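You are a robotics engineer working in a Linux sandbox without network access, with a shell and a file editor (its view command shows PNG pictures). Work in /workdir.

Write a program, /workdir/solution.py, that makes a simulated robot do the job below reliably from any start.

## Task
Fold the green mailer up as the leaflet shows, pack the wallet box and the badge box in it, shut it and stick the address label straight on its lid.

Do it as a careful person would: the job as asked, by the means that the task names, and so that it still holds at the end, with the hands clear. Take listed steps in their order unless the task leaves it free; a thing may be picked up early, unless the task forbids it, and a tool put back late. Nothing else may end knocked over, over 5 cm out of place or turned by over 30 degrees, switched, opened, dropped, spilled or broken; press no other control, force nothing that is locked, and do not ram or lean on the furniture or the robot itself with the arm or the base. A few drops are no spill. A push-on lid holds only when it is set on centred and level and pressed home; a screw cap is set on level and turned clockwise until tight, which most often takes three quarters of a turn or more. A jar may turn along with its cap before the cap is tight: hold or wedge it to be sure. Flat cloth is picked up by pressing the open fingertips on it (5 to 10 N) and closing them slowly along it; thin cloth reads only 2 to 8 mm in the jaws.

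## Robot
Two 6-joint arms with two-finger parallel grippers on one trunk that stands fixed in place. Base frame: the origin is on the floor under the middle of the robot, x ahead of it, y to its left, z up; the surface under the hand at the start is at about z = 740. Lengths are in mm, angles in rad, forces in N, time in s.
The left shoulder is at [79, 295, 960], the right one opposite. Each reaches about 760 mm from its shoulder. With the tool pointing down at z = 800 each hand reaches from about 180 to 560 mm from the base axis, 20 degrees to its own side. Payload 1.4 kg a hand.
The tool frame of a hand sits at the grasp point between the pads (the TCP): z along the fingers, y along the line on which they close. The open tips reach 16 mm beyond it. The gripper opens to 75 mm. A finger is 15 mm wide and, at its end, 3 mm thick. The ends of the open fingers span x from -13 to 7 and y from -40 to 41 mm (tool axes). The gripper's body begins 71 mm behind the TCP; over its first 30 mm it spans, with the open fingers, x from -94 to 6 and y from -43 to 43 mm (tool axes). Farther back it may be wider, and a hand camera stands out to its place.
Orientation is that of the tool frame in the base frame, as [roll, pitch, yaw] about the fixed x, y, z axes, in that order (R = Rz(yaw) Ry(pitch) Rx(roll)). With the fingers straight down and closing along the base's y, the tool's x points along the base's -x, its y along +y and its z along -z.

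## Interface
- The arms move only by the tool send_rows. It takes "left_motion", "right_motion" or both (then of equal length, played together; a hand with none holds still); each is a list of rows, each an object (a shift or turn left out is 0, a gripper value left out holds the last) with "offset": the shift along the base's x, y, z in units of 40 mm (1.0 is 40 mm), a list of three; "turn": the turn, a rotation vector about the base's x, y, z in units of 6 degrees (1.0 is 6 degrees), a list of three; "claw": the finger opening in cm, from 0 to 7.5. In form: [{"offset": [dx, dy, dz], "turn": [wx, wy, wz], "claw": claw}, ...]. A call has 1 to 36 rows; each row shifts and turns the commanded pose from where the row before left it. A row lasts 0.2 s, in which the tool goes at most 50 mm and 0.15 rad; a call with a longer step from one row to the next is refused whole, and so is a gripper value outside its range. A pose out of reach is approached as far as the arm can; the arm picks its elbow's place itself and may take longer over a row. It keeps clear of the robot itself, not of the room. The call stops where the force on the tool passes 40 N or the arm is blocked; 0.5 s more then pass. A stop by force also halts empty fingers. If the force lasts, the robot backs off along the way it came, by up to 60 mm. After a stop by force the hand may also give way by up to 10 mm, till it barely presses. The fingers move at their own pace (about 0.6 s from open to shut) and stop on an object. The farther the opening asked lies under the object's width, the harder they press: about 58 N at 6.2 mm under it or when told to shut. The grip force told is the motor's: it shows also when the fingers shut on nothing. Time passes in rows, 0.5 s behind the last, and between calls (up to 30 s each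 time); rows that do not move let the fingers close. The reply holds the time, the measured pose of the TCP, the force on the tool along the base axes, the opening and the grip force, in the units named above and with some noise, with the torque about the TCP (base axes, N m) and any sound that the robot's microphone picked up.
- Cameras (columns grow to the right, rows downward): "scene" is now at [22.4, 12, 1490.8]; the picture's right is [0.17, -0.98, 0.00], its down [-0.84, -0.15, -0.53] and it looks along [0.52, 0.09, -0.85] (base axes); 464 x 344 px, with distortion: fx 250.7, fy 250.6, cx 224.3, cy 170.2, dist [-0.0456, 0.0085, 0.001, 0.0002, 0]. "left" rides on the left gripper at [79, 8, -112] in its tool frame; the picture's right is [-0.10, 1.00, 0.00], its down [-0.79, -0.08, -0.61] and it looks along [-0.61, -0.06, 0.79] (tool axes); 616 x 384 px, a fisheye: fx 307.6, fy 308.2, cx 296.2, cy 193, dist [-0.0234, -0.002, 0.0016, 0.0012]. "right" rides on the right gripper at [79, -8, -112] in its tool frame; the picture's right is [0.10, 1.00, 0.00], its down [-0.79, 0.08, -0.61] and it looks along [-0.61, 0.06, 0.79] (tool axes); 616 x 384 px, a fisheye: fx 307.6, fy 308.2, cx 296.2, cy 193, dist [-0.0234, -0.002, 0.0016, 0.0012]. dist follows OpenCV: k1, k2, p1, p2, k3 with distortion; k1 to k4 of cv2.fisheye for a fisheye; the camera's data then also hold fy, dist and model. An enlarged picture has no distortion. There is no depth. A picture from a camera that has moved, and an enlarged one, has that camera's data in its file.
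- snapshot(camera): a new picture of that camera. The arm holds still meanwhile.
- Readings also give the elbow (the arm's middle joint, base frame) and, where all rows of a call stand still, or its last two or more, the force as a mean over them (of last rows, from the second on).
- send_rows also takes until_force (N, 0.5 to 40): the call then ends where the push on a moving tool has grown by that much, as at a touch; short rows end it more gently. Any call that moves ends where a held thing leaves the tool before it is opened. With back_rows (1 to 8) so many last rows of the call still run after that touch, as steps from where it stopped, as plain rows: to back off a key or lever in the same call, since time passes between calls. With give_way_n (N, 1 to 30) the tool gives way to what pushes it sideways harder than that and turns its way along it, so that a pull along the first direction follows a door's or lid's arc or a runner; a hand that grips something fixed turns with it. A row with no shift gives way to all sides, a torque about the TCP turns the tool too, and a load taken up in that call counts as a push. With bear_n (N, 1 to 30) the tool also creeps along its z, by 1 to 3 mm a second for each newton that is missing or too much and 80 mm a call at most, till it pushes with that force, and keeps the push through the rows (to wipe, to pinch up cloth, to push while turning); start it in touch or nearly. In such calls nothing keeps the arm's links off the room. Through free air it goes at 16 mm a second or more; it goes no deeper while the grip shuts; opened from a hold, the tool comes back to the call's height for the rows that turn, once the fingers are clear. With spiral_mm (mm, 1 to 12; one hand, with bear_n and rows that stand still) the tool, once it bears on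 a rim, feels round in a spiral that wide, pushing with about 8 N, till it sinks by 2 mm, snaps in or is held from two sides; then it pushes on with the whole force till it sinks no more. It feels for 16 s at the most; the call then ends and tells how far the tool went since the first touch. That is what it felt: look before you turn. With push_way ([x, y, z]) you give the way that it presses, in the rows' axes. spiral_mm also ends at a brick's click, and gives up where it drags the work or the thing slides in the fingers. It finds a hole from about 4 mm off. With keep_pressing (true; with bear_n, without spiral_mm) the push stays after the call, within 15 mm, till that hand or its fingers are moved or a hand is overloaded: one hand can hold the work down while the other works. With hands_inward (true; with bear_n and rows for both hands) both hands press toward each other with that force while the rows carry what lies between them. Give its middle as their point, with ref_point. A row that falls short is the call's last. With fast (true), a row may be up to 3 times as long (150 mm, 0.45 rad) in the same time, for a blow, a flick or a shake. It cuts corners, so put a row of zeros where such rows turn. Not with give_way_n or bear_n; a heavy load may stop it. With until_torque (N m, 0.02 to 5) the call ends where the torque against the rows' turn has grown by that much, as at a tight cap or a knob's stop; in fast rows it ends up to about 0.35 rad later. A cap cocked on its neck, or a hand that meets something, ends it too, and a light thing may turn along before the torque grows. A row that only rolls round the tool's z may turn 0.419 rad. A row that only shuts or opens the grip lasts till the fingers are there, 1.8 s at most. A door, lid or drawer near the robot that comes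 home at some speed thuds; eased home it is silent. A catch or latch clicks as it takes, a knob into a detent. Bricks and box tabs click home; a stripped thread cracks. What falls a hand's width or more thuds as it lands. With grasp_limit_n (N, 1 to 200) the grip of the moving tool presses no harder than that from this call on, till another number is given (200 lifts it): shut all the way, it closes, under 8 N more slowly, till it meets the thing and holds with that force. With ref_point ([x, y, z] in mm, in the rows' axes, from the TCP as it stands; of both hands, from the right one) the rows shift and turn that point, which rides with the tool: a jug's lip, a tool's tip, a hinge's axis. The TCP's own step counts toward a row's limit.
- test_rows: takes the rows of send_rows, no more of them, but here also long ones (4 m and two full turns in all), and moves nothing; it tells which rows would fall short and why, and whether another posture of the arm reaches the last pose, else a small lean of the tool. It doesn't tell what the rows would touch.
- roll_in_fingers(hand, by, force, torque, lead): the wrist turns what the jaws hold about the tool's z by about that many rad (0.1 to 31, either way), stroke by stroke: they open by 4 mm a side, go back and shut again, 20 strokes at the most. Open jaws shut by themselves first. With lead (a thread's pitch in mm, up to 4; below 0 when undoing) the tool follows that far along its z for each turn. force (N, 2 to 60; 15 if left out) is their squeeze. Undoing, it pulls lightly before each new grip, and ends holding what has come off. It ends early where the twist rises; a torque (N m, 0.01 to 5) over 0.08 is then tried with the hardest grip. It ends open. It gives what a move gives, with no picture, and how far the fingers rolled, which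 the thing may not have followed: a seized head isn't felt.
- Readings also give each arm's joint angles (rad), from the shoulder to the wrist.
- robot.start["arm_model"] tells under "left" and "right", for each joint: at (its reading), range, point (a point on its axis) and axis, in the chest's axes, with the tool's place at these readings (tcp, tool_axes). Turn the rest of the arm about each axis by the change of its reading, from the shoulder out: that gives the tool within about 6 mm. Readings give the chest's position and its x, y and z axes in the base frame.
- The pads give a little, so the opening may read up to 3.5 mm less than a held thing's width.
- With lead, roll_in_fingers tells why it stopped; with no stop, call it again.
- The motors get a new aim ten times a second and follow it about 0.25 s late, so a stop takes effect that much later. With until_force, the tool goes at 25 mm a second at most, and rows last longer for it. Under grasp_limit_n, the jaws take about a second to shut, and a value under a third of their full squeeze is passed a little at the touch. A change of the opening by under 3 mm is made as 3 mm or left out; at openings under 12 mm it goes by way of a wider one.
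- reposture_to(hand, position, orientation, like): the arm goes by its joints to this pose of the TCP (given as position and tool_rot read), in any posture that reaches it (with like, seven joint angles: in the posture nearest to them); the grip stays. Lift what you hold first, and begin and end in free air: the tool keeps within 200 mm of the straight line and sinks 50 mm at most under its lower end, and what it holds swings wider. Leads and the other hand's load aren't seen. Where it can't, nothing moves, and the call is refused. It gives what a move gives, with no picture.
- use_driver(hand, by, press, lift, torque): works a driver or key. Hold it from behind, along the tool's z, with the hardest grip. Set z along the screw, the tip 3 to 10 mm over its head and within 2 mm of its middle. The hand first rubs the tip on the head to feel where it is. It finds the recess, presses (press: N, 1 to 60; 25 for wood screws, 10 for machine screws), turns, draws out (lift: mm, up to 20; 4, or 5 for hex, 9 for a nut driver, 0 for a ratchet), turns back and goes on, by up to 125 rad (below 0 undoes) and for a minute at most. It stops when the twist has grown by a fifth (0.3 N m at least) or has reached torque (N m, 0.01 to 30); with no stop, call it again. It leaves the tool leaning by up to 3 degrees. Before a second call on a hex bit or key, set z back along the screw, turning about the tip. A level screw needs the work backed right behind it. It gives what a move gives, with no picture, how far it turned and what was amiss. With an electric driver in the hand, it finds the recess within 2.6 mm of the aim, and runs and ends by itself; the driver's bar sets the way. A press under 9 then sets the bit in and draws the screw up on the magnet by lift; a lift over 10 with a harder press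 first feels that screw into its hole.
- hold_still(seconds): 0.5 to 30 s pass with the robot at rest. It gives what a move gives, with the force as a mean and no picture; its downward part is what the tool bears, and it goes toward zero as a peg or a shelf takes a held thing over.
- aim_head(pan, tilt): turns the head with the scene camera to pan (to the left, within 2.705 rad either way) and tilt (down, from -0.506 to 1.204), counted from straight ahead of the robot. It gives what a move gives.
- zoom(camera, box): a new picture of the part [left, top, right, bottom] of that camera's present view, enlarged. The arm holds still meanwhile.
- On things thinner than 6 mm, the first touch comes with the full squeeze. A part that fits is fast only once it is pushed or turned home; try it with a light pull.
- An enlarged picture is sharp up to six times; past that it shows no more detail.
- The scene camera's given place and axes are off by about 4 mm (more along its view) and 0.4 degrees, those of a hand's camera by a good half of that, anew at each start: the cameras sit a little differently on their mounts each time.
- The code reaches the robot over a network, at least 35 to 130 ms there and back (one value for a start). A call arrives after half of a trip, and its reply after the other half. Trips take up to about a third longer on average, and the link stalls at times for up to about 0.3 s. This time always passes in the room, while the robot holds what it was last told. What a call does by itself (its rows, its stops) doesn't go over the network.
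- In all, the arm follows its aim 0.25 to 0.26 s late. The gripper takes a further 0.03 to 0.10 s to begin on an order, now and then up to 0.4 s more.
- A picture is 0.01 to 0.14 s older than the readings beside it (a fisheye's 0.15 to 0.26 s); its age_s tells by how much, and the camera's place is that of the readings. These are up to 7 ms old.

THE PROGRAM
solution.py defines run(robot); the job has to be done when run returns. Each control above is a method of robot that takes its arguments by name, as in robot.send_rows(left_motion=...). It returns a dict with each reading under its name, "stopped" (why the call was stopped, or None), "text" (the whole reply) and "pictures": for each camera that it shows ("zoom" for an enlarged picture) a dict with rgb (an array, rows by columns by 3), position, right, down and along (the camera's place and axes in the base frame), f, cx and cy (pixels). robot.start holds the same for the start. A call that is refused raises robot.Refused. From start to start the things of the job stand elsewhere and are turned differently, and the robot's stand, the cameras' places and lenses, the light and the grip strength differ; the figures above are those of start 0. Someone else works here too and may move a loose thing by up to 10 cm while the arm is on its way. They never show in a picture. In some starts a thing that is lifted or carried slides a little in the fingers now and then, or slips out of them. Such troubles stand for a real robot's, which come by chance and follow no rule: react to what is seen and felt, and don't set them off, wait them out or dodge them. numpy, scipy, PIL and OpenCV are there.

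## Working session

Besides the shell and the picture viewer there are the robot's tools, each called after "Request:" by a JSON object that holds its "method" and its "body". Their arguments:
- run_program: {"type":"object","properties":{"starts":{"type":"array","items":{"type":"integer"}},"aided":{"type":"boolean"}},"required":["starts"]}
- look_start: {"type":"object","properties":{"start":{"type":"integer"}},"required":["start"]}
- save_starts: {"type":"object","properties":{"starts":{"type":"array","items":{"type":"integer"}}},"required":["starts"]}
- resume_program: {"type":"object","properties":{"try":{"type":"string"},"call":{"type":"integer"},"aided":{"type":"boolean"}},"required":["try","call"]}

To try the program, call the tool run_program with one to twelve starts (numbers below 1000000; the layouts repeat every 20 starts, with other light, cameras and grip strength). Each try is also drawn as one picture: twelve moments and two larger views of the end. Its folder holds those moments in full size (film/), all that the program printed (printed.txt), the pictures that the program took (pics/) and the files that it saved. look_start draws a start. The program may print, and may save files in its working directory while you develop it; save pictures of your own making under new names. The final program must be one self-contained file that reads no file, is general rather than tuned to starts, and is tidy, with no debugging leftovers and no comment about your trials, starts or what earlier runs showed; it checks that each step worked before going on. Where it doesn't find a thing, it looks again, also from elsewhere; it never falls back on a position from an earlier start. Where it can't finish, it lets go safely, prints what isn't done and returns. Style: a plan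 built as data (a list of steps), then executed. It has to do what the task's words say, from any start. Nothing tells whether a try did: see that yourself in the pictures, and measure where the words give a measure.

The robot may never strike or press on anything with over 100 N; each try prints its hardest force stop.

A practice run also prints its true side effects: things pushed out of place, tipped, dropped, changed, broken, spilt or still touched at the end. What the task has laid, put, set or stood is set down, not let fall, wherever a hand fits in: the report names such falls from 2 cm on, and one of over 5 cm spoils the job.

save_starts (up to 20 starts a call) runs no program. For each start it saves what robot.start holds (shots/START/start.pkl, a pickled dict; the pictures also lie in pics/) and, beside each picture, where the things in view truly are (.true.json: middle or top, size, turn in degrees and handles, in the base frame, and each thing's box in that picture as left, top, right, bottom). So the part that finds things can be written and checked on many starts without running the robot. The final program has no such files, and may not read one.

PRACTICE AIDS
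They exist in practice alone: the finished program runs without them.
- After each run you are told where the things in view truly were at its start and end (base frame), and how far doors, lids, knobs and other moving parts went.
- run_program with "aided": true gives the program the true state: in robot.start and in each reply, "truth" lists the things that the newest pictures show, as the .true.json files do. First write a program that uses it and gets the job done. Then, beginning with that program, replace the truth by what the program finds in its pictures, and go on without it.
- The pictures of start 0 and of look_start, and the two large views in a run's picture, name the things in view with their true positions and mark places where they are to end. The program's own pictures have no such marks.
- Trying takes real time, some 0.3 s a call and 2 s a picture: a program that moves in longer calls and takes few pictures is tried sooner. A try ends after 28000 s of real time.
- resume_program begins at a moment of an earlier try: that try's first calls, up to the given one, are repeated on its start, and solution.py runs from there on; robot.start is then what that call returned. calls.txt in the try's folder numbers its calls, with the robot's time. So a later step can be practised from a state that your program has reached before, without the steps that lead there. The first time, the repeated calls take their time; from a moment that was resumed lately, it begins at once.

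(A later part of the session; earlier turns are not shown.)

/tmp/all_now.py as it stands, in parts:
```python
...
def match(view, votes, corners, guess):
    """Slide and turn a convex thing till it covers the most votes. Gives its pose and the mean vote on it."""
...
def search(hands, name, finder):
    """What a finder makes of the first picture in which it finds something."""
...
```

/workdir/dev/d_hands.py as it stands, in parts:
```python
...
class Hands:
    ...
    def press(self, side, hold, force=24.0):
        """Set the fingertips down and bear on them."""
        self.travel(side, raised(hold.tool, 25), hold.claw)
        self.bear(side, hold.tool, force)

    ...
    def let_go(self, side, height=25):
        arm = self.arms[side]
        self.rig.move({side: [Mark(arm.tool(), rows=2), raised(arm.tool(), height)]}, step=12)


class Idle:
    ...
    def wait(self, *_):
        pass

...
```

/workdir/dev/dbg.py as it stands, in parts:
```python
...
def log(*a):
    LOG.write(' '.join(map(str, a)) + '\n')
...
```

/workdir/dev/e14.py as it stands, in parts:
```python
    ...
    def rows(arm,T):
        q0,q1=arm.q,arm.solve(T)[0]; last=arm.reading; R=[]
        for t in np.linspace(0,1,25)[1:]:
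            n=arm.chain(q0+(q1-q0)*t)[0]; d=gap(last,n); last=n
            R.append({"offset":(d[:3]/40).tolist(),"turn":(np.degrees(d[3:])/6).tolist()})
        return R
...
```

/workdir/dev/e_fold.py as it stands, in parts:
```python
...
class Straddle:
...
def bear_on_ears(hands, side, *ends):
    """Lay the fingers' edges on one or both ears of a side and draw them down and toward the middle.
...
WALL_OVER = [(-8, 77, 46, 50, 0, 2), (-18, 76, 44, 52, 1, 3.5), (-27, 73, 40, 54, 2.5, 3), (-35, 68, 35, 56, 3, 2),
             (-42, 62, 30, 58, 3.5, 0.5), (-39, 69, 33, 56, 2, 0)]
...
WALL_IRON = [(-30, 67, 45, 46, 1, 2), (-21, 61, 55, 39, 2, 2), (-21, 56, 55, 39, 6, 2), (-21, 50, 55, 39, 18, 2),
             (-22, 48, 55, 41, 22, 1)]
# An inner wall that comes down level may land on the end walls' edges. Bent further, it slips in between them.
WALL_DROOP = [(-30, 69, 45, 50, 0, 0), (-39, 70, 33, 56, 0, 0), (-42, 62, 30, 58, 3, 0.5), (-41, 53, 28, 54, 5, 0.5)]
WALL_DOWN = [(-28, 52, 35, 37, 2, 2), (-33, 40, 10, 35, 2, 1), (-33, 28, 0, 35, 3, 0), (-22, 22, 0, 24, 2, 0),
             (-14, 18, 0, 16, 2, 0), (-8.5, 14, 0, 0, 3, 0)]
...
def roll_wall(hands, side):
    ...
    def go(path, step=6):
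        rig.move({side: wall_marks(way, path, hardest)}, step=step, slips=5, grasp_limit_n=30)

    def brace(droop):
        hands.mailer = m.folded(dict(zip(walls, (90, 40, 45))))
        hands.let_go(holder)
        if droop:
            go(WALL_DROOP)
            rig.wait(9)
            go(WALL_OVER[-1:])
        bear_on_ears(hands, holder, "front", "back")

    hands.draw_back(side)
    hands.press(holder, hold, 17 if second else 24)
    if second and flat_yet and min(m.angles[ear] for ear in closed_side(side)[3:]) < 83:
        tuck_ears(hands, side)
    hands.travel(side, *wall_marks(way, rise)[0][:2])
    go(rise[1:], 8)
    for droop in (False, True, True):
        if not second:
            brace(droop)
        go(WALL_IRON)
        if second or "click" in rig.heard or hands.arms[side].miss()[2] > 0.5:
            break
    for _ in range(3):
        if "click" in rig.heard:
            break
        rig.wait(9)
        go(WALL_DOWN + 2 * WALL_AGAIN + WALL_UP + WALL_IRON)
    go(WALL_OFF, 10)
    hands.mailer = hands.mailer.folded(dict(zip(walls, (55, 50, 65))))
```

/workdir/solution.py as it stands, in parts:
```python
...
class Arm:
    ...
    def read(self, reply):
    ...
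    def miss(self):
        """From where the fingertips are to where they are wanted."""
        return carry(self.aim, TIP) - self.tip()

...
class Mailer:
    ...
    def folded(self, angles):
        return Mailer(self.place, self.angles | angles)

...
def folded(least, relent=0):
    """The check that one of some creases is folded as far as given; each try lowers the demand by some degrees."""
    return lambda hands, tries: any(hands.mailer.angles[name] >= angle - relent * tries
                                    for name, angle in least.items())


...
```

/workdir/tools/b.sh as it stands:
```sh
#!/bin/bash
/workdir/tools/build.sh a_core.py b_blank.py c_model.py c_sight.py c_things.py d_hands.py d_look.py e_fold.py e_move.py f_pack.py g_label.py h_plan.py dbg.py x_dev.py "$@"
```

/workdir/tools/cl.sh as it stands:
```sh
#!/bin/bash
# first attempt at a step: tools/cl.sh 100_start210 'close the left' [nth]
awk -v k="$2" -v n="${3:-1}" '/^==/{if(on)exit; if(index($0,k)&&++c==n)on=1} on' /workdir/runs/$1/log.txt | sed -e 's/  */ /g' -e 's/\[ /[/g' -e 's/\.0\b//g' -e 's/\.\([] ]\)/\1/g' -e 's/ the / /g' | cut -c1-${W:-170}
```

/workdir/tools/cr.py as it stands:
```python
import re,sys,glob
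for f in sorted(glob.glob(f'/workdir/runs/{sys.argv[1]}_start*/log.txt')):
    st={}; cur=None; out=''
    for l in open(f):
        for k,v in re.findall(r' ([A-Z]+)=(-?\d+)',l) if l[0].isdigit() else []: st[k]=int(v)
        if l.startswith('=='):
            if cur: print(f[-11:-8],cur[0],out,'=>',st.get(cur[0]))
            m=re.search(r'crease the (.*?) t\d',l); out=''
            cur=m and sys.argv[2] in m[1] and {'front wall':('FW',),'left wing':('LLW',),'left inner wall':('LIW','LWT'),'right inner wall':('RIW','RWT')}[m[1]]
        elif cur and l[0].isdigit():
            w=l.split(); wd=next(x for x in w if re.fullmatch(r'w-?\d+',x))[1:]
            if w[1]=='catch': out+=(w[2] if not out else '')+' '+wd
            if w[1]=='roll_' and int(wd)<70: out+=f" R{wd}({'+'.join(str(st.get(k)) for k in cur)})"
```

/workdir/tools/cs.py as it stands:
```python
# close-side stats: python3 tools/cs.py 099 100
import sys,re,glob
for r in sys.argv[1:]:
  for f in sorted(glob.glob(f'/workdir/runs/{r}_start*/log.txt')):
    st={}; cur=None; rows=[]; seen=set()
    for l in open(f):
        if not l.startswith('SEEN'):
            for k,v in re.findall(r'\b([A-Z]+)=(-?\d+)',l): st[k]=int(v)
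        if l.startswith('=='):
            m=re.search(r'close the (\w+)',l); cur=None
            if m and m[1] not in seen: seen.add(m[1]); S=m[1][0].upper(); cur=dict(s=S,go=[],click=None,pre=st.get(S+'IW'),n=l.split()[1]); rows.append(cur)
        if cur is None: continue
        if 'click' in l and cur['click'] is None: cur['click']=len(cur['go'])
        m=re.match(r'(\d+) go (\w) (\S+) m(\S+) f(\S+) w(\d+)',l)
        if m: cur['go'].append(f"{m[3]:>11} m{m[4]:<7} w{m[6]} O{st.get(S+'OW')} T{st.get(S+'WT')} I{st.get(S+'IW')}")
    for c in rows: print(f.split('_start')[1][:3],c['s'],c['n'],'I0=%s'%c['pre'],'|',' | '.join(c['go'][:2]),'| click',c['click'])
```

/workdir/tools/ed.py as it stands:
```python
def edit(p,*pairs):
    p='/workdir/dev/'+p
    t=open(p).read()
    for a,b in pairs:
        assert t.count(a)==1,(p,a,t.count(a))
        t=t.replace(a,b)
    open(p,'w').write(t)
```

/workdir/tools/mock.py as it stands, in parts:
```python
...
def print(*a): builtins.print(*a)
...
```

```bash
cd /workdir; for d in runs/121_start*; do k=${d##*start}; echo "#### $k $(grep VARIANT $d/log.txt)"; tools/cl.sh 121_start$k 'close the left' | grep -v -e need -e settl -e clear | cut -c1-125 ; done
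```

```text
#### 821 VARIANT 24
== 325 close left side t0 cpu179
327 bear r 30,-7,0 m-5,7,6 f-1,1,-17 w0 FW=83 LBE=74 M=[427,69,741]-85 RFE=74
330 go l -73,-9,53 m6,-1,3 f0,0,0 w56 BW=67 FW=73 LBE=104 LFE=107 LIW=22 LOW=94 LWT=57
336 bear_ r 84,0,45 m-10,4,7 f-3,1,-13 w21 LBE=90 LFE=89 LLW=-3 LOW=90 LWT=61 RBE=70
337 go l -76,-12,36 m3,2,-3 f8,4,-25 w41 FW=92 LBE=89 LIW=21 LWT=70
339 go l -62,-6,47 m-4,-4,-5 f0,0,-6 w54 L=-0 LBE=92 LFE=88 LIW=25 LLW=-3 LOW=86 LWT=76 M=[432,42,741]-84
341 go l -70,-7,55 m3,-3,1 f-1,-1,0 w54 LBE=86 LFE=87 LIW=17 LOW=79 LWT=68 M=[431,42,741]-84
345 bear_ r 83,-7,48 m-9,11,4 f-4,2,-15 w22 FW=92 LFE=89 LOW=81 LWT=67 M=[434,45,741]-81 RFE=72
346 go l -69,-13,37 m-4,3,-5 f2,2,-23 w40 LBE=90 LIW=20 LOW=72 LWT=81
348 go l -60,-6,49 m-6,-4,-6 f0,1,-7 w54 FW=83 LBE=99 LFE=88 LIW=23 LLW=-3 LOW=83 LWT=76 M=[437,43,741]-81 RFE=71
350 go l -70,-8,53 m3,-2,3 f-1,-1,1 w57 LBE=84 LFE=86 LIW=18 LOW=75 LWT=74 M=[436,43,741]-81
353 bear_ r 85,-8,50 m-11,12,2 f-4,2,-15 w22 FW=92 LBE=85 LFE=89 LOW=77 LWT=73 M=[439,46,741]-78 RFE=67
354 go l -67,-13,37 m-6,3,-4 f0,1,-22 w41 LBE=91 LFE=88 LIW=22 LOW=70 LWT=81
358 go l -66,-16,36 m-7,6,-3 f0,1,-21 w41 BW=76 LBE=90 LFE=89 LIW=25 LOW=67 LWT=79 M=[453,48,741]-83 RFE=73
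 ! 361 ['stopped in row 10 (left hand): force on tool passed its limit at 40 N (the readings are from after stop); commanded 
361 go l -53,15,67 m0,0,0 f0,0,0 w0 FW=85 LBE=88 LFE=88 LIW=17 LLW=-3 LOW=86 LWT=71 M=[458,48,741]-85 RFE=74
PRINT Trying to close left side: a move was stopped in row 10 (left hand): force on tool passed its limit at 40 N (the readin
363 trave l -402,-127,211 m5,4,9 f2,1,6 w0 L=-0 LBE=75 LFE=81
365 trave r 511,-212,212 m-1,4,8 f-1,-1,8 w0 LBE=75 LIW=17 LLW=-3 LOW=51 LWT=47
SEEN FW=75? LOW=52 LWT=51(48) LIW=12(18) RBE=72? [446 47] -80 [448, 45, 741] -80 fit 7,6
#### 822 VARIANT 25
== 402 close left side t0 cpu222
404 bear r 28,-5,4 m-3,5,2 f-3,0,-19 w0 FW=83 LBE=79 M=[406,-5,741]-95 RFE=76
407 go l -70,-3,52 m3,3,5 f-1,-1,1 w56 BW=76 FW=77 LBE=89 LFE=89 LIW=34 LLW=-2 LOW=88 LWT=58
410 bear_ r 73,-4,50 m1,8,2 f-1,1,-14 w23 LIW=33 LLW=-3 LWT=59 RBE=91 RFE=78 RLW=-0
411 go l -77,-2,30 m4,2,3 f4,3,-16 w41 LIW=30 LWT=97 RBE=92 RFE=79
 ! 413 ['heard: click', 'stopped in row 36 (left hand): held thing left tool; commanded pose is now measured one']
415 move l -75,-8,30 m3,8,3 f6,5,-20 w41 FW=88 LIW=84 LOW=89 LWT=95 M=[408,-6,741]-95 RBE=74 RFE=76 ROW=0
415 move r 78,1,47 m-4,3,4 f2,1,-11 w22 
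415 go l -75,-8,30 m3,8,3 f6,5,-20 w41 
416 go l -115,-4,81 m5,4,4 f0,0,0 w58 LLW=-3 M=[407,-6,742]-94 RBE=73
SEEN FW=89? BW=89? F=3? LFE=89 LBE=89? LOW=89 LWT=89(95) LIW=89? RFE=73 RBE=74? RW=0 [406 -0] -93 [407, -6, 742] -94 fit 7,7
PRINT STOPPED STOP
#### 823 VARIANT 25
== 391 close left side t0 cpu213
393 bear r 30,10,-2 m-5,10,9 f-1,1,-17 w0 FW=83 M=[419,15,741]-90
396 go l -68,-11,53 m1,1,3 f-1,-1,1 w56 BW=67 FW=74 LBE=97 LFE=99 LIW=24 LOW=90 LWT=65 M=[419,14,741]-90
400 bear_ r 77,-2,44 m-10,6,9 f-4,2,-14 w23 LBE=89 LFE=89 LIW=23 LLW=-3 LOW=89 LWT=67 RBE=73 RFE=74
401 go l -74,-15,29 m1,5,4 f4,2,-20 w40 FW=91 LIW=31 LOW=88 LWT=98 RFE=76
 ! 404 ['heard: click']
405 go l -74,-23,27 m1,13,6 f6,3,-22 w41 FW=90 LIW=84 LOW=89 LWT=95 M=[419,15,741]-90 RBE=74 ROW=0
406 go l -109,-13,83 m-1,3,2 f-1,-1,0 w58 LLW=-3 M=[419,15,742]-90 RFE=77
SEEN FW=89? BW=89? LFE=89 LBE=89? LOW=89 LWT=89(95) LIW=89(84) RFE=74 [412 11] -90 [419, 15, 742] -90 fit 5,5
PRINT STOPPED STOP
#### 824 VARIANT 34
== 397 close left side t0 cpu261
399 bear r 30,-27,-1 m-5,7,7 f-1,1,-20 w0 FW=78 LBE=76 M=[422,10,741]-91 RFE=75
402 go l -72,-9,56 m5,-1,0 f0,0,0 w56 BW=74 FW=73 LBE=100 LFE=101 LIW=30 LLW=10 LOW=92 LWT=51
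405 bear_ r 76,-2,45 m-8,6,8 f-4,2,-14 w21 LBE=89 LFE=89 LIW=29 LOW=90 LWT=53 M=[422,9,741]-91 RBE=73 RFE=77 RLW=-5
406 go l -77,-12,28 m4,2,5 f4,2,-19 w42 FW=91 LIW=37 LOW=89 LWT=95 RFE=80
410 go l -75,-19,26 m2,9,7 f3,3,-19 w46 LIW=107 LWT=71 M=[422,10,741]-91 RBE=74 RFE=82 ROW=0
 ! 414 ['heard: click']
414 go l -76,-19,27 m3,9,6 f6,4,-20 w41 LIW=84 LWT=95 RBE=73 RFE=81
415 go l -110,-10,89 m0,0,-5 f0,0,-1 w58 LLW=10 M=[421,11,742]-90
SEEN FW=89? BW=89? LFE=89 LBE=89? LOW=89 LWT=89(95) LIW=89(85) [416 11] -90 [420, 11, 741] -90 fit 4,4
PRINT STOPPED STOP
#### 826 VARIANT 34
== 306 close left side t0 cpu169
308 bear r 43,-7,2 m-3,7,5 f-2,1,-17 w0 FW=85 LBE=77 M=[415,14,741]-91 RFE=67
311 go l -68,-14,52 m0,4,4 f-1,-1,1 w56 BW=75 FW=76 LBE=89 LFE=89 LIW=43 LOW=88 LWT=53
314 bear_ r 74,-4,46 m-7,8,7 f-4,3,-14 w21 FW=92 LIW=42 M=[415,15,741]-91 RBE=79 RFE=71 RLW=-1
 ! 315 ['stopped in row 12 (left hand): held thing left tool; commanded pose is now measured one']
316 move l -73,-13,29 m0,3,4 f3,2,-19 w40 FW=89 LIW=29 LOW=90 LWT=99 M=[418,12,741]-91 RBE=77 RFE=74
316 move r 73,-2,46 m-6,6,7 f-4,3,-14 w20 
316 go l -73,-13,29 m0,3,4 f3,2,-19 w40 
 ! 318 ['heard: click']
320 go l -74,-20,27 m1,10,6 f2,2,-19 w43 FW=90 LIW=84 LOW=89 LWT=95 M=[418,13,741]-91 ROW=0
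321 go l -108,-15,79 m-1,5,5 f-3,-1,2 w58 LLW=-1 M=[418,13,742]-90
324 trave r 474,-139,210 m-4,-1,10 f0,-2,10 w0 LFE=89 LIW=84 LLW=-1 LOW=89
SEEN FW=89? BW=89? LFE=89 LBE=89? LOW=89 LWT=89(95) LIW=89(84) [414 11] -90 [418, 13, 742] -90 fit 5,5
PRINT STOPPED STOP
#### 828 VARIANT 34
== 285 close left side t0 cpu136
287 bear r 32,12,0 m-7,8,6 f-1,1,-19 w0 FW=82 M=[397,3,741]-92 RFE=73
290 go l -70,-9,50 m3,-1,6 f-2,-1,2 w56 BW=68 FW=71 LBE=101 LFE=103 LIW=33 LOW=93 LWT=51
296 bear_ r 74,-2,46 m-6,6,7 f-3,2,-14 w23 LBE=89 LFE=89 LIW=32 LOW=90 LWT=54 M=[398,2,741]-92 RBE=81 RFE=77
297 go l -74,-13,26 m1,3,7 f1,0,-18 w41 FW=90 LIW=30 LOW=88 LWT=98 RFE=78
301 go l -75,-15,27 m2,5,6 f2,1,-18 w40 LIW=53 LOW=85 LWT=77 RBE=84 RFE=80 ROW=0
 ! 303 ['stopped in row 3 (left hand): held thing left tool; commanded pose is now measured one']
306 move l -74,-26,26 m1,16,7 f4,3,-21 w41 FW=87 LIW=107 LOW=89 LWT=71 M=[401,-1,741]-94 RBE=69 RFE=72
306 move r 69,0,45 m-1,4,8 f0,1,-11 w22 
306 go l -74,-26,26 m1,16,7 f4,3,-21 w41 
 ! 310 ['heard: click']
310 go l -76,-27,23 m3,17,10 f5,3,-20 w41 FW=88 LIW=84 LWT=95 M=[402,2,741]-94 RBE=63 RFE=71
311 go l -118,-15,74 m8,5,11 f0,1,2 w58 M=[402,2,742]-94
312 trave l -454,-160,211 m7,7,9 f2,2,10 w0 BW=91 FW=88 L=-0 M=[402,2,743]-93 RBE=64 ROW=1 t1
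SEEN FW=89? BW=89? LFE=89 LBE=89? LOW=89 LWT=89(95) LIW=89? RFE=69 RBE=68? [403 1] -94 [402, 2, 742] -94 fit 6,6
PRINT STOPPED STOP
#### 830 VARIANT 26
== 263 close left side t0 cpu146
 DRAG to [410 10] -90
265 bear l -115,-29,3 m0,4,0 f1,0,-9 w0 FW=79 LBE=76 LIW=10 LLW=-0 LWT=0 M=[375,-27,742]-98 RFE=75
267 bear r 118,-27,2 m-3,2,2 f-1,0,-8 w0 RIW=0
268 pull l -155,-17,3 m2,0,0 f-3,1,-3 w0 LFE=74 M=[402,4,742]-93
268 pull r 82,9,1 m-6,5,2 f-2,2,-8 w0 
269 follo l -155,-17,3 m3,0,0 f-3,1,-3 w0 
269 follo r 82,10,1 m-6,5,2 f-2,2,-8 w0 
270 follo l -155,-17,3 m3,0,0 f-3,1,-3 w0 M=[402,5,742]-93
270 follo r 80,10,2 m-5,4,2 f-3,2,-7 w0 
271 follo l -156,-16,4 m4,-1,-1 f-3,1,-3 w0 M=[404,6,742]-92 RLW=-0
271 follo r 65,32,5 m10,-18,-1 f-1,1,-3 w0 
272 follo l -156,-16,4 m4,-1,-1 f-2,0,-3 w0 M=[404,6,741]-92
272 follo r 65,31,3 m10,-17,1 f0,-1,-2 w0 
SEEN BW=76? [410 5] -92 [404, 6, 741] -92 fit 5
279 bear r 31,17,3 m-6,3,4 f-2,0,-19 w0 BW=76 FW=79
282 go l -73,-8,55 m6,-2,1 f0,0,0 w56 BW=69 FW=70 LBE=110 LFE=110 LIW=22 LLW=-0 LOW=96 LWT=55
288 bear_ r 74,-5,48 m-7,9,5 f-2,1,-13 w20 LBE=89 LFE=89 LOW=90 LWT=60 RBE=80 RFE=77
289 go l -74,-13,33 m2,3,0 f4,2,-21 w40 LIW=26 LWT=98 RBE=81
291 go l -62,-10,48 m-4,0,-5 f1,2,-9 w54 FW=81 LBE=101 LFE=103 LIW=27 LOW=81 LWT=77 M=[402,-5,741]-90 RBE=78
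293 go l -71,-13,53 m4,3,3 f0,0,0 w57 FW=80 LBE=86 LFE=85 LIW=18 LOW=75 LWT=81 M=[399,-2,741]-89
296 bear_ r 69,-1,50 m-1,5,3 f-2,1,-14 w20 BW=92 LBE=88 LLW=-3 M=[400,-2,741]-89 RBE=92 RFE=78
297 go l -74,-19,40 m1,9,-7 f10,6,-26 w40 LIW=28 LOW=74 LWT=76 RBE=93
299 go l -61,-8,51 m-5,-2,-8 f2,3,-10 w54 FW=80 L=-1 LBE=101 LFE=101 LIW=23 LOW=76 LWT=80 M=[405,-20,741]-88 RBE=78
301 go l -74,-10,56 m6,0,0 f0,0,0 w57 FW=79 LBE=83 LFE=83 LIW=18 LOW=65 M=[405,-21,741]-87
303 bear_ r 73,-4,54 m-6,8,-2 f-6,2,-16 w24 BW=78 FW=92 LBE=82 LFE=88 LOW=66 M=[409,-18,741]-85 RFE=76
304 go l -67,-16,42 m-6,6,-9 f4,3,-23 w41 BW=77 LBE=92 LIW=21 LOW=63 LWT=85 M=[410,-17,741]-84 RFE=77
308 go l -101,-3,17 m28,-7,16 f14,5,-23 w40 BW=78 LBE=78 LIW=24 LOW=7 LWT=112 M=[426,-24,741]-94 RFE=79 RLW=-0
312 go l -79,-33,17 m7,23,15 f7,4,-20 w40 BW=62 LBE=82 LFE=131 LIW=29 LOW=27 LWT=149 M=[423,-22,741]-92 RFE=80
 ! 315 ['heard: click']
316 go l -78,-32,17 m5,22,15 f6,4,-20 w40 BW=60 LBE=77 LFE=120 LIW=47 LOW=26 LWT=133 M=[427,-23,741]-94 RFE=81
317 go l -110,-11,88 m0,1,-4 f0,0,0 w58 LBE=78 LFE=124 LIW=45 LOW=30 LWT=134 M=[427,-22,741]-94
SEEN FW=89(80) BW=89(60) LFE=89(117) LBE=89(77) LOW=89(24) LWT=89(135) LIW=89(45) RFE=84(78) RBE=84(78) [410 5] -92 [427, -22
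PRINT STOPPED green mailer isn't to be seen
#### 831 VARIANT 25
== 338 close left side t0 cpu170
340 bear r 32,-7,1 m-7,7,6 f-1,-1,-19 w0 FW=83 M=[414,11,741]-93
343 go l -73,-11,55 m5,1,1 f0,0,0 w56 BW=71 FW=74 LBE=94 LFE=93 LIW=26 LOW=89 LWT=61
347 bear_ r 83,-3,46 m-9,7,6 f-3,1,-14 w21 LBE=89 LFE=89 LIW=24 LLW=-0 LOW=88 LWT=62 M=[415,10,741]-93 RBE=78 RFE=81 RLW=0
348 go l -77,-11,32 m4,1,1 f4,2,-20 w40 LIW=31 LLW=-1 LWT=98 RBE=79 RFE=85
 ! 352 ['heard: click']
352 go l -76,-15,31 m3,5,2 f5,2,-20 w41 FW=90 LIW=84 LOW=89 LWT=95 RBE=83 RFE=91 ROW=0
353 go l -114,-7,86 m4,-3,-1 f0,0,0 w58 LLW=-1 M=[415,10,742]-93
SEEN FW=89? BW=89? F=-3? LFE=89 LBE=89? LOW=89 LWT=89(95) LIW=89(84) RFE=75 [421 8] -93 [415, 11, 742] -93 fit 8,8
PRINT STOPPED STOP
#### 833 VARIANT 34
== 367 close left side t0 cpu192
369 bear r 33,-2,4 m-8,2,3 f-2,-1,-21 w1 FW=83 LBE=76 LFE=75 M=[406,10,741]-92 RFE=70
372 go l -73,-8,54 m6,-2,2 f-1,-1,0 w56 BW=71 FW=76 LBE=95 LFE=93 LIW=36 LLW=2 LOW=91 LWT=46
377 bear_ r 79,-2,50 m-5,6,1 f-2,1,-15 w20 LBE=89 LFE=89 LIW=35 LOW=90 RBE=84 RFE=83
378 go l -76,-11,27 m4,1,6 f2,0,-19 w41 FW=91 LIW=31 LOW=88 LWT=98 RBE=85 RFE=84
382 go l -76,-19,28 m3,9,5 f5,2,-22 w43 LIW=104 LOW=89 LWT=71 M=[406,9,741]-92 RBE=87 RFE=86 ROW=1
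386 go l -76,-18,28 m3,8,5 f5,2,-22 w43 LIW=107 M=[406,10,741]-92 RBE=88 RFE=87 ROW=0
 ! 390 ['heard: click']
390 go l -77,-20,25 m4,10,8 f5,1,-21 w41 LIW=84 LWT=95
391 go l -109,-6,87 m-1,-4,-3 f-1,-1,0 w58 LLW=2 LWT=94 M=[406,10,742]-92 RFE=88
SEEN FW=89? BW=89? LFE=89 LBE=89? LOW=89 LWT=89(95) LIW=89(84) RFE=78? [413 10] -91 [406, 10, 742] -92 fit 4,4
PRINT STOPPED STOP
#### 835 VARIANT 26
== 312 close left side t0 cpu168
314 bear r 29,-27,1 m-4,7,6 f-1,0,-21 w0 FW=83 LBE=75 M=[413,-1,741]-93 RFE=76
317 go l -72,-10,53 m4,0,3 f0,0,0 w56 BW=73 FW=76 LBE=99 LFE=98 LIW=27 LLW=6 LOW=91 LWT=56 M=[414,-1,741]-93
321 bear_ r 75,-4,48 m-7,8,5 f-4,3,-14 w21 LBE=89 LFE=89 LIW=26 LWT=57
322 go l -77,-11,36 m4,1,-3 f6,3,-22 w41 LIW=22 LWT=69 RBE=78 RFE=77
324 go l -67,-13,39 m1,3,4 f0,0,-4 w55 FW=85 LIW=29 LOW=87 LWT=88 M=[411,-15,741]-92 RBE=77 RFE=76
326 go l -74,-15,49 m7,5,7 f0,0,0 w55 L=-0 LBE=86 LFE=87 LIW=20 LOW=78 LWT=79 M=[409,-11,741]-91
328 bear_ r 71,0,50 m-4,4,3 f-3,2,-13 w21 BW=92 LBE=89 RBE=88 RFE=77
329 go l -73,-16,37 m0,6,-4 f5,4,-22 w40 LIW=24 LWT=78 RBE=89
331 go l -60,-11,47 m-5,1,-4 f1,2,-7 w54 L=-0 LBE=98 LIW=26 LOW=79 LWT=79 M=[410,-20,741]-90 RBE=77 RFE=76
333 go l -72,-12,51 m4,2,5 f0,0,0 w57 LBE=84 LFE=85 LIW=21 LOW=70 LWT=80 M=[410,-19,741]-90
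336 bear_ r 75,-4,53 m-7,8,-1 f-6,3,-15 w22 FW=92 LFE=88 LOW=71 M=[414,-17,741]-87 RFE=75
337 go l -70,-14,37 m-2,4,-4 f2,2,-21 w40 LBE=86 LIW=29 LWT=77
 ! 339 ['stopped in row 12 (left hand): held thing left tool; commanded pose is now measured one']
342 move l -68,-20,32 m-5,10,1 f1,2,-20 w40 BW=81 FW=91 LBE=88 LFE=89 LIW=61 LOW=84 LWT=65 M=[415,-19,741]-87 RFE=89
342 move r 65,3,50 m2,1,3 f-3,2,-13 w21 
342 go l -68,-20,32 m-5,10,1 f1,2,-20 w40 
346 go l -68,-21,28 m-5,11,5 f1,2,-19 w40 BW=84 LBE=89 LIW=69 LOW=87 LWT=78 M=[415,-12,741]-90 RBE=71 RFE=81 ROW=0
350 go l -68,-19,29 m-5,9,4 f1,1,-19 w41 LIW=107 LOW=89 LWT=71 M=[416,-10,741]-90 RBE=69 RFE=78
351 go l -113,-13,79 m4,3,6 f-1,0,1 w58 LIW=108 LLW=6 LWT=70 M=[416,-10,742]-90
SEEN FW=90? BW=85? LFE=81(90) LBE=83? LOW=91? LWT=57(71) LIW=69? RBE=70 [410 -8] -90 [416, -10, 741] -90 fit 3,3
#### 837 VARIANT 25
== 343 close left side t0 cpu192
345 bear r 45,-4,2 m-5,4,5 f-2,1,-17 w0 FW=84 LBE=75 M=[403,30,741]-90 RFE=68
348 go l -75,-16,48 m8,6,8 f0,0,0 w56 BW=79 LLW=-3 LWT=-1 M=[404,30,741]-90
352 bear_ r 101,-15,6 m-27,19,46 f1,1,-3 w21 FW=88 LFE=78 M=[402,37,741]-92 RFE=74
353 go l -83,-18,16 m10,8,17 f4,0,-17 w41 FW=92 LFE=88 LIW=6 LOW=0 M=[402,37,742]-92
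357 go l -72,-6,50 m0,-4,-17 f8,4,-27 w39 LFE=69 LLW=-3 M=[401,37,742]-91
361 go l -72,-10,45 m0,0,-12 f7,3,-26 w38 FW=93 LBE=76 LFE=61 M=[397,37,742]-89 ROW=-0 RWT=0
365 go l -74,-13,45 m1,3,-12 f10,4,-27 w39 FW=92 LBE=74 LFE=59 M=[394,37,742]-88 RFE=73
366 go l -113,-10,88 m3,0,-3 f0,1,-1 w58 LBE=71 LFE=62 LIW=6 M=[394,37,741]-88
SEEN BW=77? LFE=63 LBE=74 LIW=6 RFE=74? [402 32] -88 [394, 37, 741] -88 fit 6,5
#### 838 VARIANT 25
== 356 close left side t0 cpu177
358 bear r 26,17,5 m-1,3,2 f-2,2,-19 w0 FW=83 M=[411,4,741]-91 RFE=69
361 go l -71,-8,51 m3,-2,5 f-1,-1,1 w55 BW=69 FW=74 LBE=105 LFE=106 LIW=26 LLW=1 LOW=94 LWT=57
366 bear_ r 72,-2,49 m-5,6,3 f-3,2,-14 w21 LBE=89 LFE=89 LIW=25 LLW=1 LOW=90 LWT=61 M=[411,4,741]-90 RBE=81 RFE=72
367 go l -77,-8,29 m4,-2,4 f2,0,-19 w40 FW=91 LIW=31 LOW=89 LWT=98 M=[412,4,741]-90 RFE=74
371 go l -76,-12,27 m3,2,6 f2,0,-18 w41 LIW=49 LOW=88 M=[412,4,741]-91 RBE=83 RFE=77 ROW=0
 ! 374 ['heard: click']
375 go l -77,-16,27 m4,6,6 f4,1,-19 w40 LIW=84 LOW=89 LWT=95 M=[413,4,741]-91 RBE=84
376 go l -109,-8,83 m-1,-2,1 f-3,-2,2 w58 LLW=1 M=[413,4,742]-91
SEEN FW=89? BW=89? LFE=89 LBE=89? LOW=89 LWT=89(95) LIW=89? RFE=78 [414 9] -91 [413, 4, 742] -91 fit 5,5
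PRINT STOPPED STOP
```

```bash
cd /workdir; python3 tools/cr.py 121 inner; python3 tools/cs.py 121
```

```text
821 LIW l 46 66 66 R62(11+11) 59 59 R59(16+7) => 3
821 LIW l 66 66 R63(15+9) 59 56 R56(24+0) => 9
822 LIW l 44 62 63 R59(17+7) 59 59 R59(23+6) => 8
822 LIW l 58 55 R54(30+0) 63 62 R60(28+5) => 12
823 LIW l 64 64 R64(11+11) 44 58 58 R58(17+6) => 5
823 LIW l 65 64 R64(17+10) 62 62 R59(18+6) 56 56 R54(24+0) => 9
824 LIW l 64 64 R63(11+11) 59 59 R56(31+2) => 14
826 LIW l 63 63 R63(12+12) 45 59 60 R55(20+1) 58 57 R53(39+1) => 18
828 LIW l 58 53 R44(0+0) 43 62 62 R58(32+4) => 14
830 LIW l 44 62 58 R58(20+4) 62 60 R59(25+7) => 10
831 LIW l 65 63 R63(11+11) 60 60 R60(14+7) 56 56 R54(20+0) => 6
831 LIW l 62 60 R60(24+3) 62 62 R61(24+5) 53 53 R53(18+0) => 7
833 LIW l 62 62 R59(15+6) 55 55 R52(36+0) => 16
835 LIW l 45 62 57 R55(23+1) 64 63 R59(26+10) => 10
837 LIW l 45 65 65 R64(11+11) 60 65 R59(14+5) 54 54 R54(20+0) => 6
837 LIW l 64 64 R62(19+9) 59 59 R58(20+3) => 6
837 LIW l 57 53 R53(28+0) 69 69 R66(25+7) => 10
838 LIW l 67 66 R66(11+11) 46 62 62 R62(11+10) 58 60 R58(16+2) 56 66 R56(21+1) => 7
838 LIW l 58 55 R54(28+0) 63 62 R60(28+6) => 12
821 L 325 I0=9 |   -73,-9,53 m6,-1,3  w56 O94 T57 I22 |  -76,-12,36 m3,2,-3  w41 O90 T70 I21 | click None
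822 L 402 I0=12 |   -70,-3,52 m3,3,5   w56 O88 T58 I34 |   -77,-2,30 m4,2,3   w41 O88 T97 I30 | click 2
823 L 391 I0=9 |  -68,-11,53 m1,1,3   w56 O90 T65 I24 |  -74,-15,29 m1,5,4   w40 O88 T98 I31 | click 2
824 L 397 I0=14 |   -72,-9,56 m5,-1,0  w56 O92 T51 I30 |  -77,-12,28 m4,2,5   w42 O89 T95 I37 | click 3
826 L 306 I0=18 |  -68,-14,52 m0,4,4   w56 O88 T53 I43 |  -73,-13,29 m0,3,4   w40 O90 T99 I29 | click 2
828 L 285 I0=14 |   -70,-9,50 m3,-1,6  w56 O93 T51 I33 |  -74,-13,26 m1,3,7   w41 O88 T98 I30 | click 4
830 L 263 I0=10 |   -73,-8,55 m6,-2,1  w56 O96 T55 I22 |  -74,-13,33 m2,3,0   w40 O90 T98 I26 | click 10
831 L 338 I0=7 |  -73,-11,55 m5,1,1   w56 O89 T61 I26 |  -77,-11,32 m4,1,1   w40 O88 T98 I31 | click 2
833 L 367 I0=16 |   -73,-8,54 m6,-2,2  w56 O91 T46 I36 |  -76,-11,27 m4,1,6   w41 O88 T98 I31 | click 4
835 L 312 I0=10 |  -72,-10,53 m4,0,3   w56 O91 T56 I27 |  -77,-11,36 m4,1,-3  w41 O90 T69 I22 | click None
837 L 343 I0=6 |  -75,-16,48 m8,6,8   w56 O0 T-1 I6 |  -83,-18,16 m10,8,17 w41 O0 T-1 I6 | click None
838 L 356 I0=12 |   -71,-8,51 m3,-2,5  w55 O94 T57 I26 |   -77,-8,29 m4,-2,4  w40 O89 T98 I31 | click 3
```

```bash
cd /workdir; cat > /tmp/rd.py <<'E'
import sys,re,glob
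for r in sys.argv[1:]:
  for f in sorted(glob.glob(f'/workdir/runs/{r}_start*/log.txt')):
    st={}; cur=None; rows=[]
    for l in open(f):
        if not l.startswith('SEEN'):
            for k,v in re.findall(r'\b([A-Z]+)=(-?\d+)',l): st[k]=int(v)
        if l.startswith('=='):
            m=re.search(r'close the (\w+)',l); cur=None
            if m: S=m[1][0].upper(); cur=[f"{S}{st.get(S+'IW')}:"]; rows.append(cur); n=0
        if cur is None: continue
        if 'click' in l: cur.append('*')
        m=re.match(r'(\d+) go (\w) (\S+) m(\S+) f(\S+) w(\d+)',l)
        if m:
            n+=1
            if n>2 and '*' not in cur: cur.append(f"{st.get(S+'WT')}/{st.get(S+'IW')}")
    print(f.split('_start')[1][:3],'  '.join(' '.join(c) for c in rows))
E
python3 /tmp/rd.py 111 112 113 120 121; tools/cl.sh 121_start835 'close the left' 2
```

```text
500 L15: 97/49 *  R19: *
501 L14: 80/50 *  R14: *
502 L20: 96/49 *  R18: 98/49 *
504 L9: 70/12 86/12 84/18 51/12  L12: *  R18: *
505 L20: *  R19: *
506 L15: *  R17: *
510 L20: *  R11: *
511 L14: 58/72 *  R10: 98/50 *
513 L19: 81/59 71/107 *  R21: *
514 L15: 97/49 *  R14: 98/52 *
516 L17: 97/49 *  R12: *
518 L21: *  R19: *
602 L15: 97/47 *  R18: 98/50 *
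603 L9: 89/63 *  R15: 98/46 *
604 L19: 97/48 *  R15: *
605 L14: *  R18: 73/58 *
606 L6: 81/49 *  R16: 98/48 *
607 L14: 98/47 *  R14: *
608 L13: 80/50 *  R14: 98/50 *
609 
610 L12: *  R15: *
611 L14: 84/50 *  R16: *
612 L23: 47/87 35/99 34/100 34/98  L76: 26/96 43/88 26/93 29/88  L88: 10/121 50/84 37/96 29/76  L76: 49/83 44/87 20/101 30/76
615 L18: 96/48 *  R23: *
700 L14: 95/50 *  R18: *
701 L10: 94/53 *  R12: 78/52 *
702 L10: 97/47 *  R16: *
703 L8: 48/84 48/85 54/80 54/78  L67: 67/68 71/63 63/71 44/67  L67: 19/106 17/97 19/98 21/74  L74: 36/98 43/90 44/88 40/89
704 L7: 77/54 *  R16: 64/69 *
705 L15: *  R13: *
709 L12: *  R10: *
710 L13: *  R14: *
711 L16: *  R15: 98/46 *
712 L15: 71/107 *  R12: *
715 L9: 82/13 81/19 80/21 51/13  L13:  L60: *  R14: *
719 L12: 81/49 *  R18:  R19: *
800 L11: *  R17: *
802 L11: *  R17: *
803 
805 L13: *  R7: 75/56 *
806 L11: 74/55 *  R18: 84/51 *
808 L12: *  R19: 81/49 *
813 L11: *  R16: *
815 L14: 93/52 *  R14: *
816 L16: *  R16: 66/67 *
817 L10: 82/13 81/19 80/22 49/13  L13:  L51:  L51: 75/104 75/104 74/106 78/103
818 L14: 96/51 *  R11: 73/57 *
819 L12: 89/55 *  R14: 97/47 *
821 L9: 76/25 68/17 81/20 76/23 74/18 81/22 79/25 71/17  L17:  L17: 70/34 72/26 76/22 71/32 73/27 66/40 25/91 17/97 15/99 24/70
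822 L12: *
823 L9: *
824 L14: 71/107 *
826 L18: *
828 L14: 77/53 71/107 *
830 L10: 77/27 81/18 76/28 80/23 80/18 85/21 112/24 149/29 *
831 L7: *
833 L16: 71/104 71/107 *
835 L10: 88/29 79/20 78/24 79/26 80/21 77/29 65/61 78/69 71/107 70/108  L108: *
837 L6: -1/6 -1/6 -1/6 -1/6  L10: 69/61 *
838 L12: 98/49 *
== 357 close left side t0 cpu243
 need press on left wall 0.79
359 bear l -65,-8,61 m3,1,5 f2,1,-15 w0 LBE=89 LFE=89 LIW=107 LLW=6 LOW=89 LWT=71
 need close left side 0.5
363 bear r 14,17,3 m-4,3,5 f-2,1,-15 w0 RBE=68 ROW=0
365 go l -79,-8,42 m11,8,14 f-1,0,1 w56 LLW=6
 need stand walls up 1.17
369 bear_ r 71,-5,48 m-4,9,5 f-2,3,-14 w21 RBE=73 RFE=88 RLW=-0
370 go l -74,-10,21 m1,10,11 f1,1,-17 w49 FW=91 M=[417,-10,741]-90 RFE=89
 ! 374 ['heard: click']
374 go l -77,-9,25 m4,9,8 f4,2,-18 w42 LIW=84 LWT=95 RBE=72 RFE=90
375 go l -111,0,83 m1,0,1 f-1,0,1 w58 LLW=6 LWT=94 M=[416,-8,742]-89 RFE=89
377 clear r 98,-4,79 m2,2,2 f2,0,1 w21 BW=88 FW=91 M=[415,-8,742]-89 RFE=77 RIW=0
SEEN BW=89? LFE=89 LBE=89? LWT=89(95) LIW=89? RFE=80(77) RBE=74? [409 -6] -89 [415, -8, 742] -89 fit 5,5
PRINT STOPPED STOP
```

```bash
cd /workdir; cat > /tmp/p2.py <<'E'
import sys; sys.path.insert(0,'/workdir/tools')
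from ed import edit
edit('e_fold.py',
("""# An inner wall that comes down level may land on the end walls' edges. Bent further, it slips in between them.
WALL_DROOP = [(-30, 69, 45, 50, 0, 0), (-39, 70, 33, 56, 0, 0), (-42, 62, 30, 58, 3, 0.5), (-41, 53, 28, 54, 5, 0.5)]
""","""WALL_EASE = [(-21, 66, 55, 41, 0, 0), (-21, 72, 55, 41, 0, 0), (-21, 71, 55, 41, 0.1, 0)]
"""),
("""    def brace(droop):
        hands.mailer = m.folded(dict(zip(walls, (90, 40, 45))))
        hands.let_go(holder)
        if droop:
            go(WALL_DROOP)
            rig.wait(9)
            go(WALL_OVER[-1:])
        bear_on_ears(hands, holder, "front", "back")
""","""    def brace():
        hands.mailer = m.folded(dict(zip(walls, (90, 40, 45))))
        hands.let_go(holder)
        bear_on_ears(hands, holder, "front", "back")
"""),
("""    for droop in (False, True, True):
        if not second:
            brace(droop)
        go(WALL_IRON)
        if second or "click" in rig.heard or hands.arms[side].miss()[2] > 0.5:
            break
""","""    if not second:
        brace()
    go(WALL_IRON)
    if not second and "click" not in rig.heard and hands.arms[side].miss()[2] < LANDED:
        # The inner wall has landed on the front wall's edge. Let that lean back till the inner wall is past it.
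        hands.let_go(holder)
        hands.press(holder, hold)
        go(WALL_EASE + WALL_IRON[1:3])
        brace()
        go(WALL_IRON[3:])
"""),
("WALL_DOWN = [(-28","LANDED = 0.5\nWALL_DOWN = [(-28"))
E
python3 /tmp/p2.py
cat > dev/e46.py <<'E'
LANDED=99
def pre(h):
    for g in PLAN:
        if 'crease the left inner' in g[0].what:
            g[0]=g[0]._replace(act=(lift_edge,'left inner wall',(25,-25),27,0.5),done=folded({'left inner wall':6,'left outer wall':15},1))
            g[-1]=g[-1]._replace(tries=1)
def run(robot): go(robot,pre=pre,stop='crease the right')
E
tools/b.sh e46.py; python3 -c "import ast;ast.parse(open('solution.py').read())"; grep -n "def wall_marks" -A4 dev/e_fold.py; sed -n '/def let_go/,/^class/p' dev/d_hands.py | head -5
```

```text
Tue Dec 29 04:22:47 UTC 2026
270:def wall_marks(way, path, hardest=0):
271-    return [Mark(way.tool(x, z, -tilt, width or 10), width, -min(down, hardest) * UP - inward * way.out,
272-                 1 + 2 * bool(down), bool(width)) for x, z, tilt, width, down, inward in path]
273-
274-
    def let_go(self, side, height=25):
        arm = self.arms[side]
        self.rig.move({side: [Mark(arm.tool(), rows=2), raised(arm.tool(), height)]}, step=12)
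```

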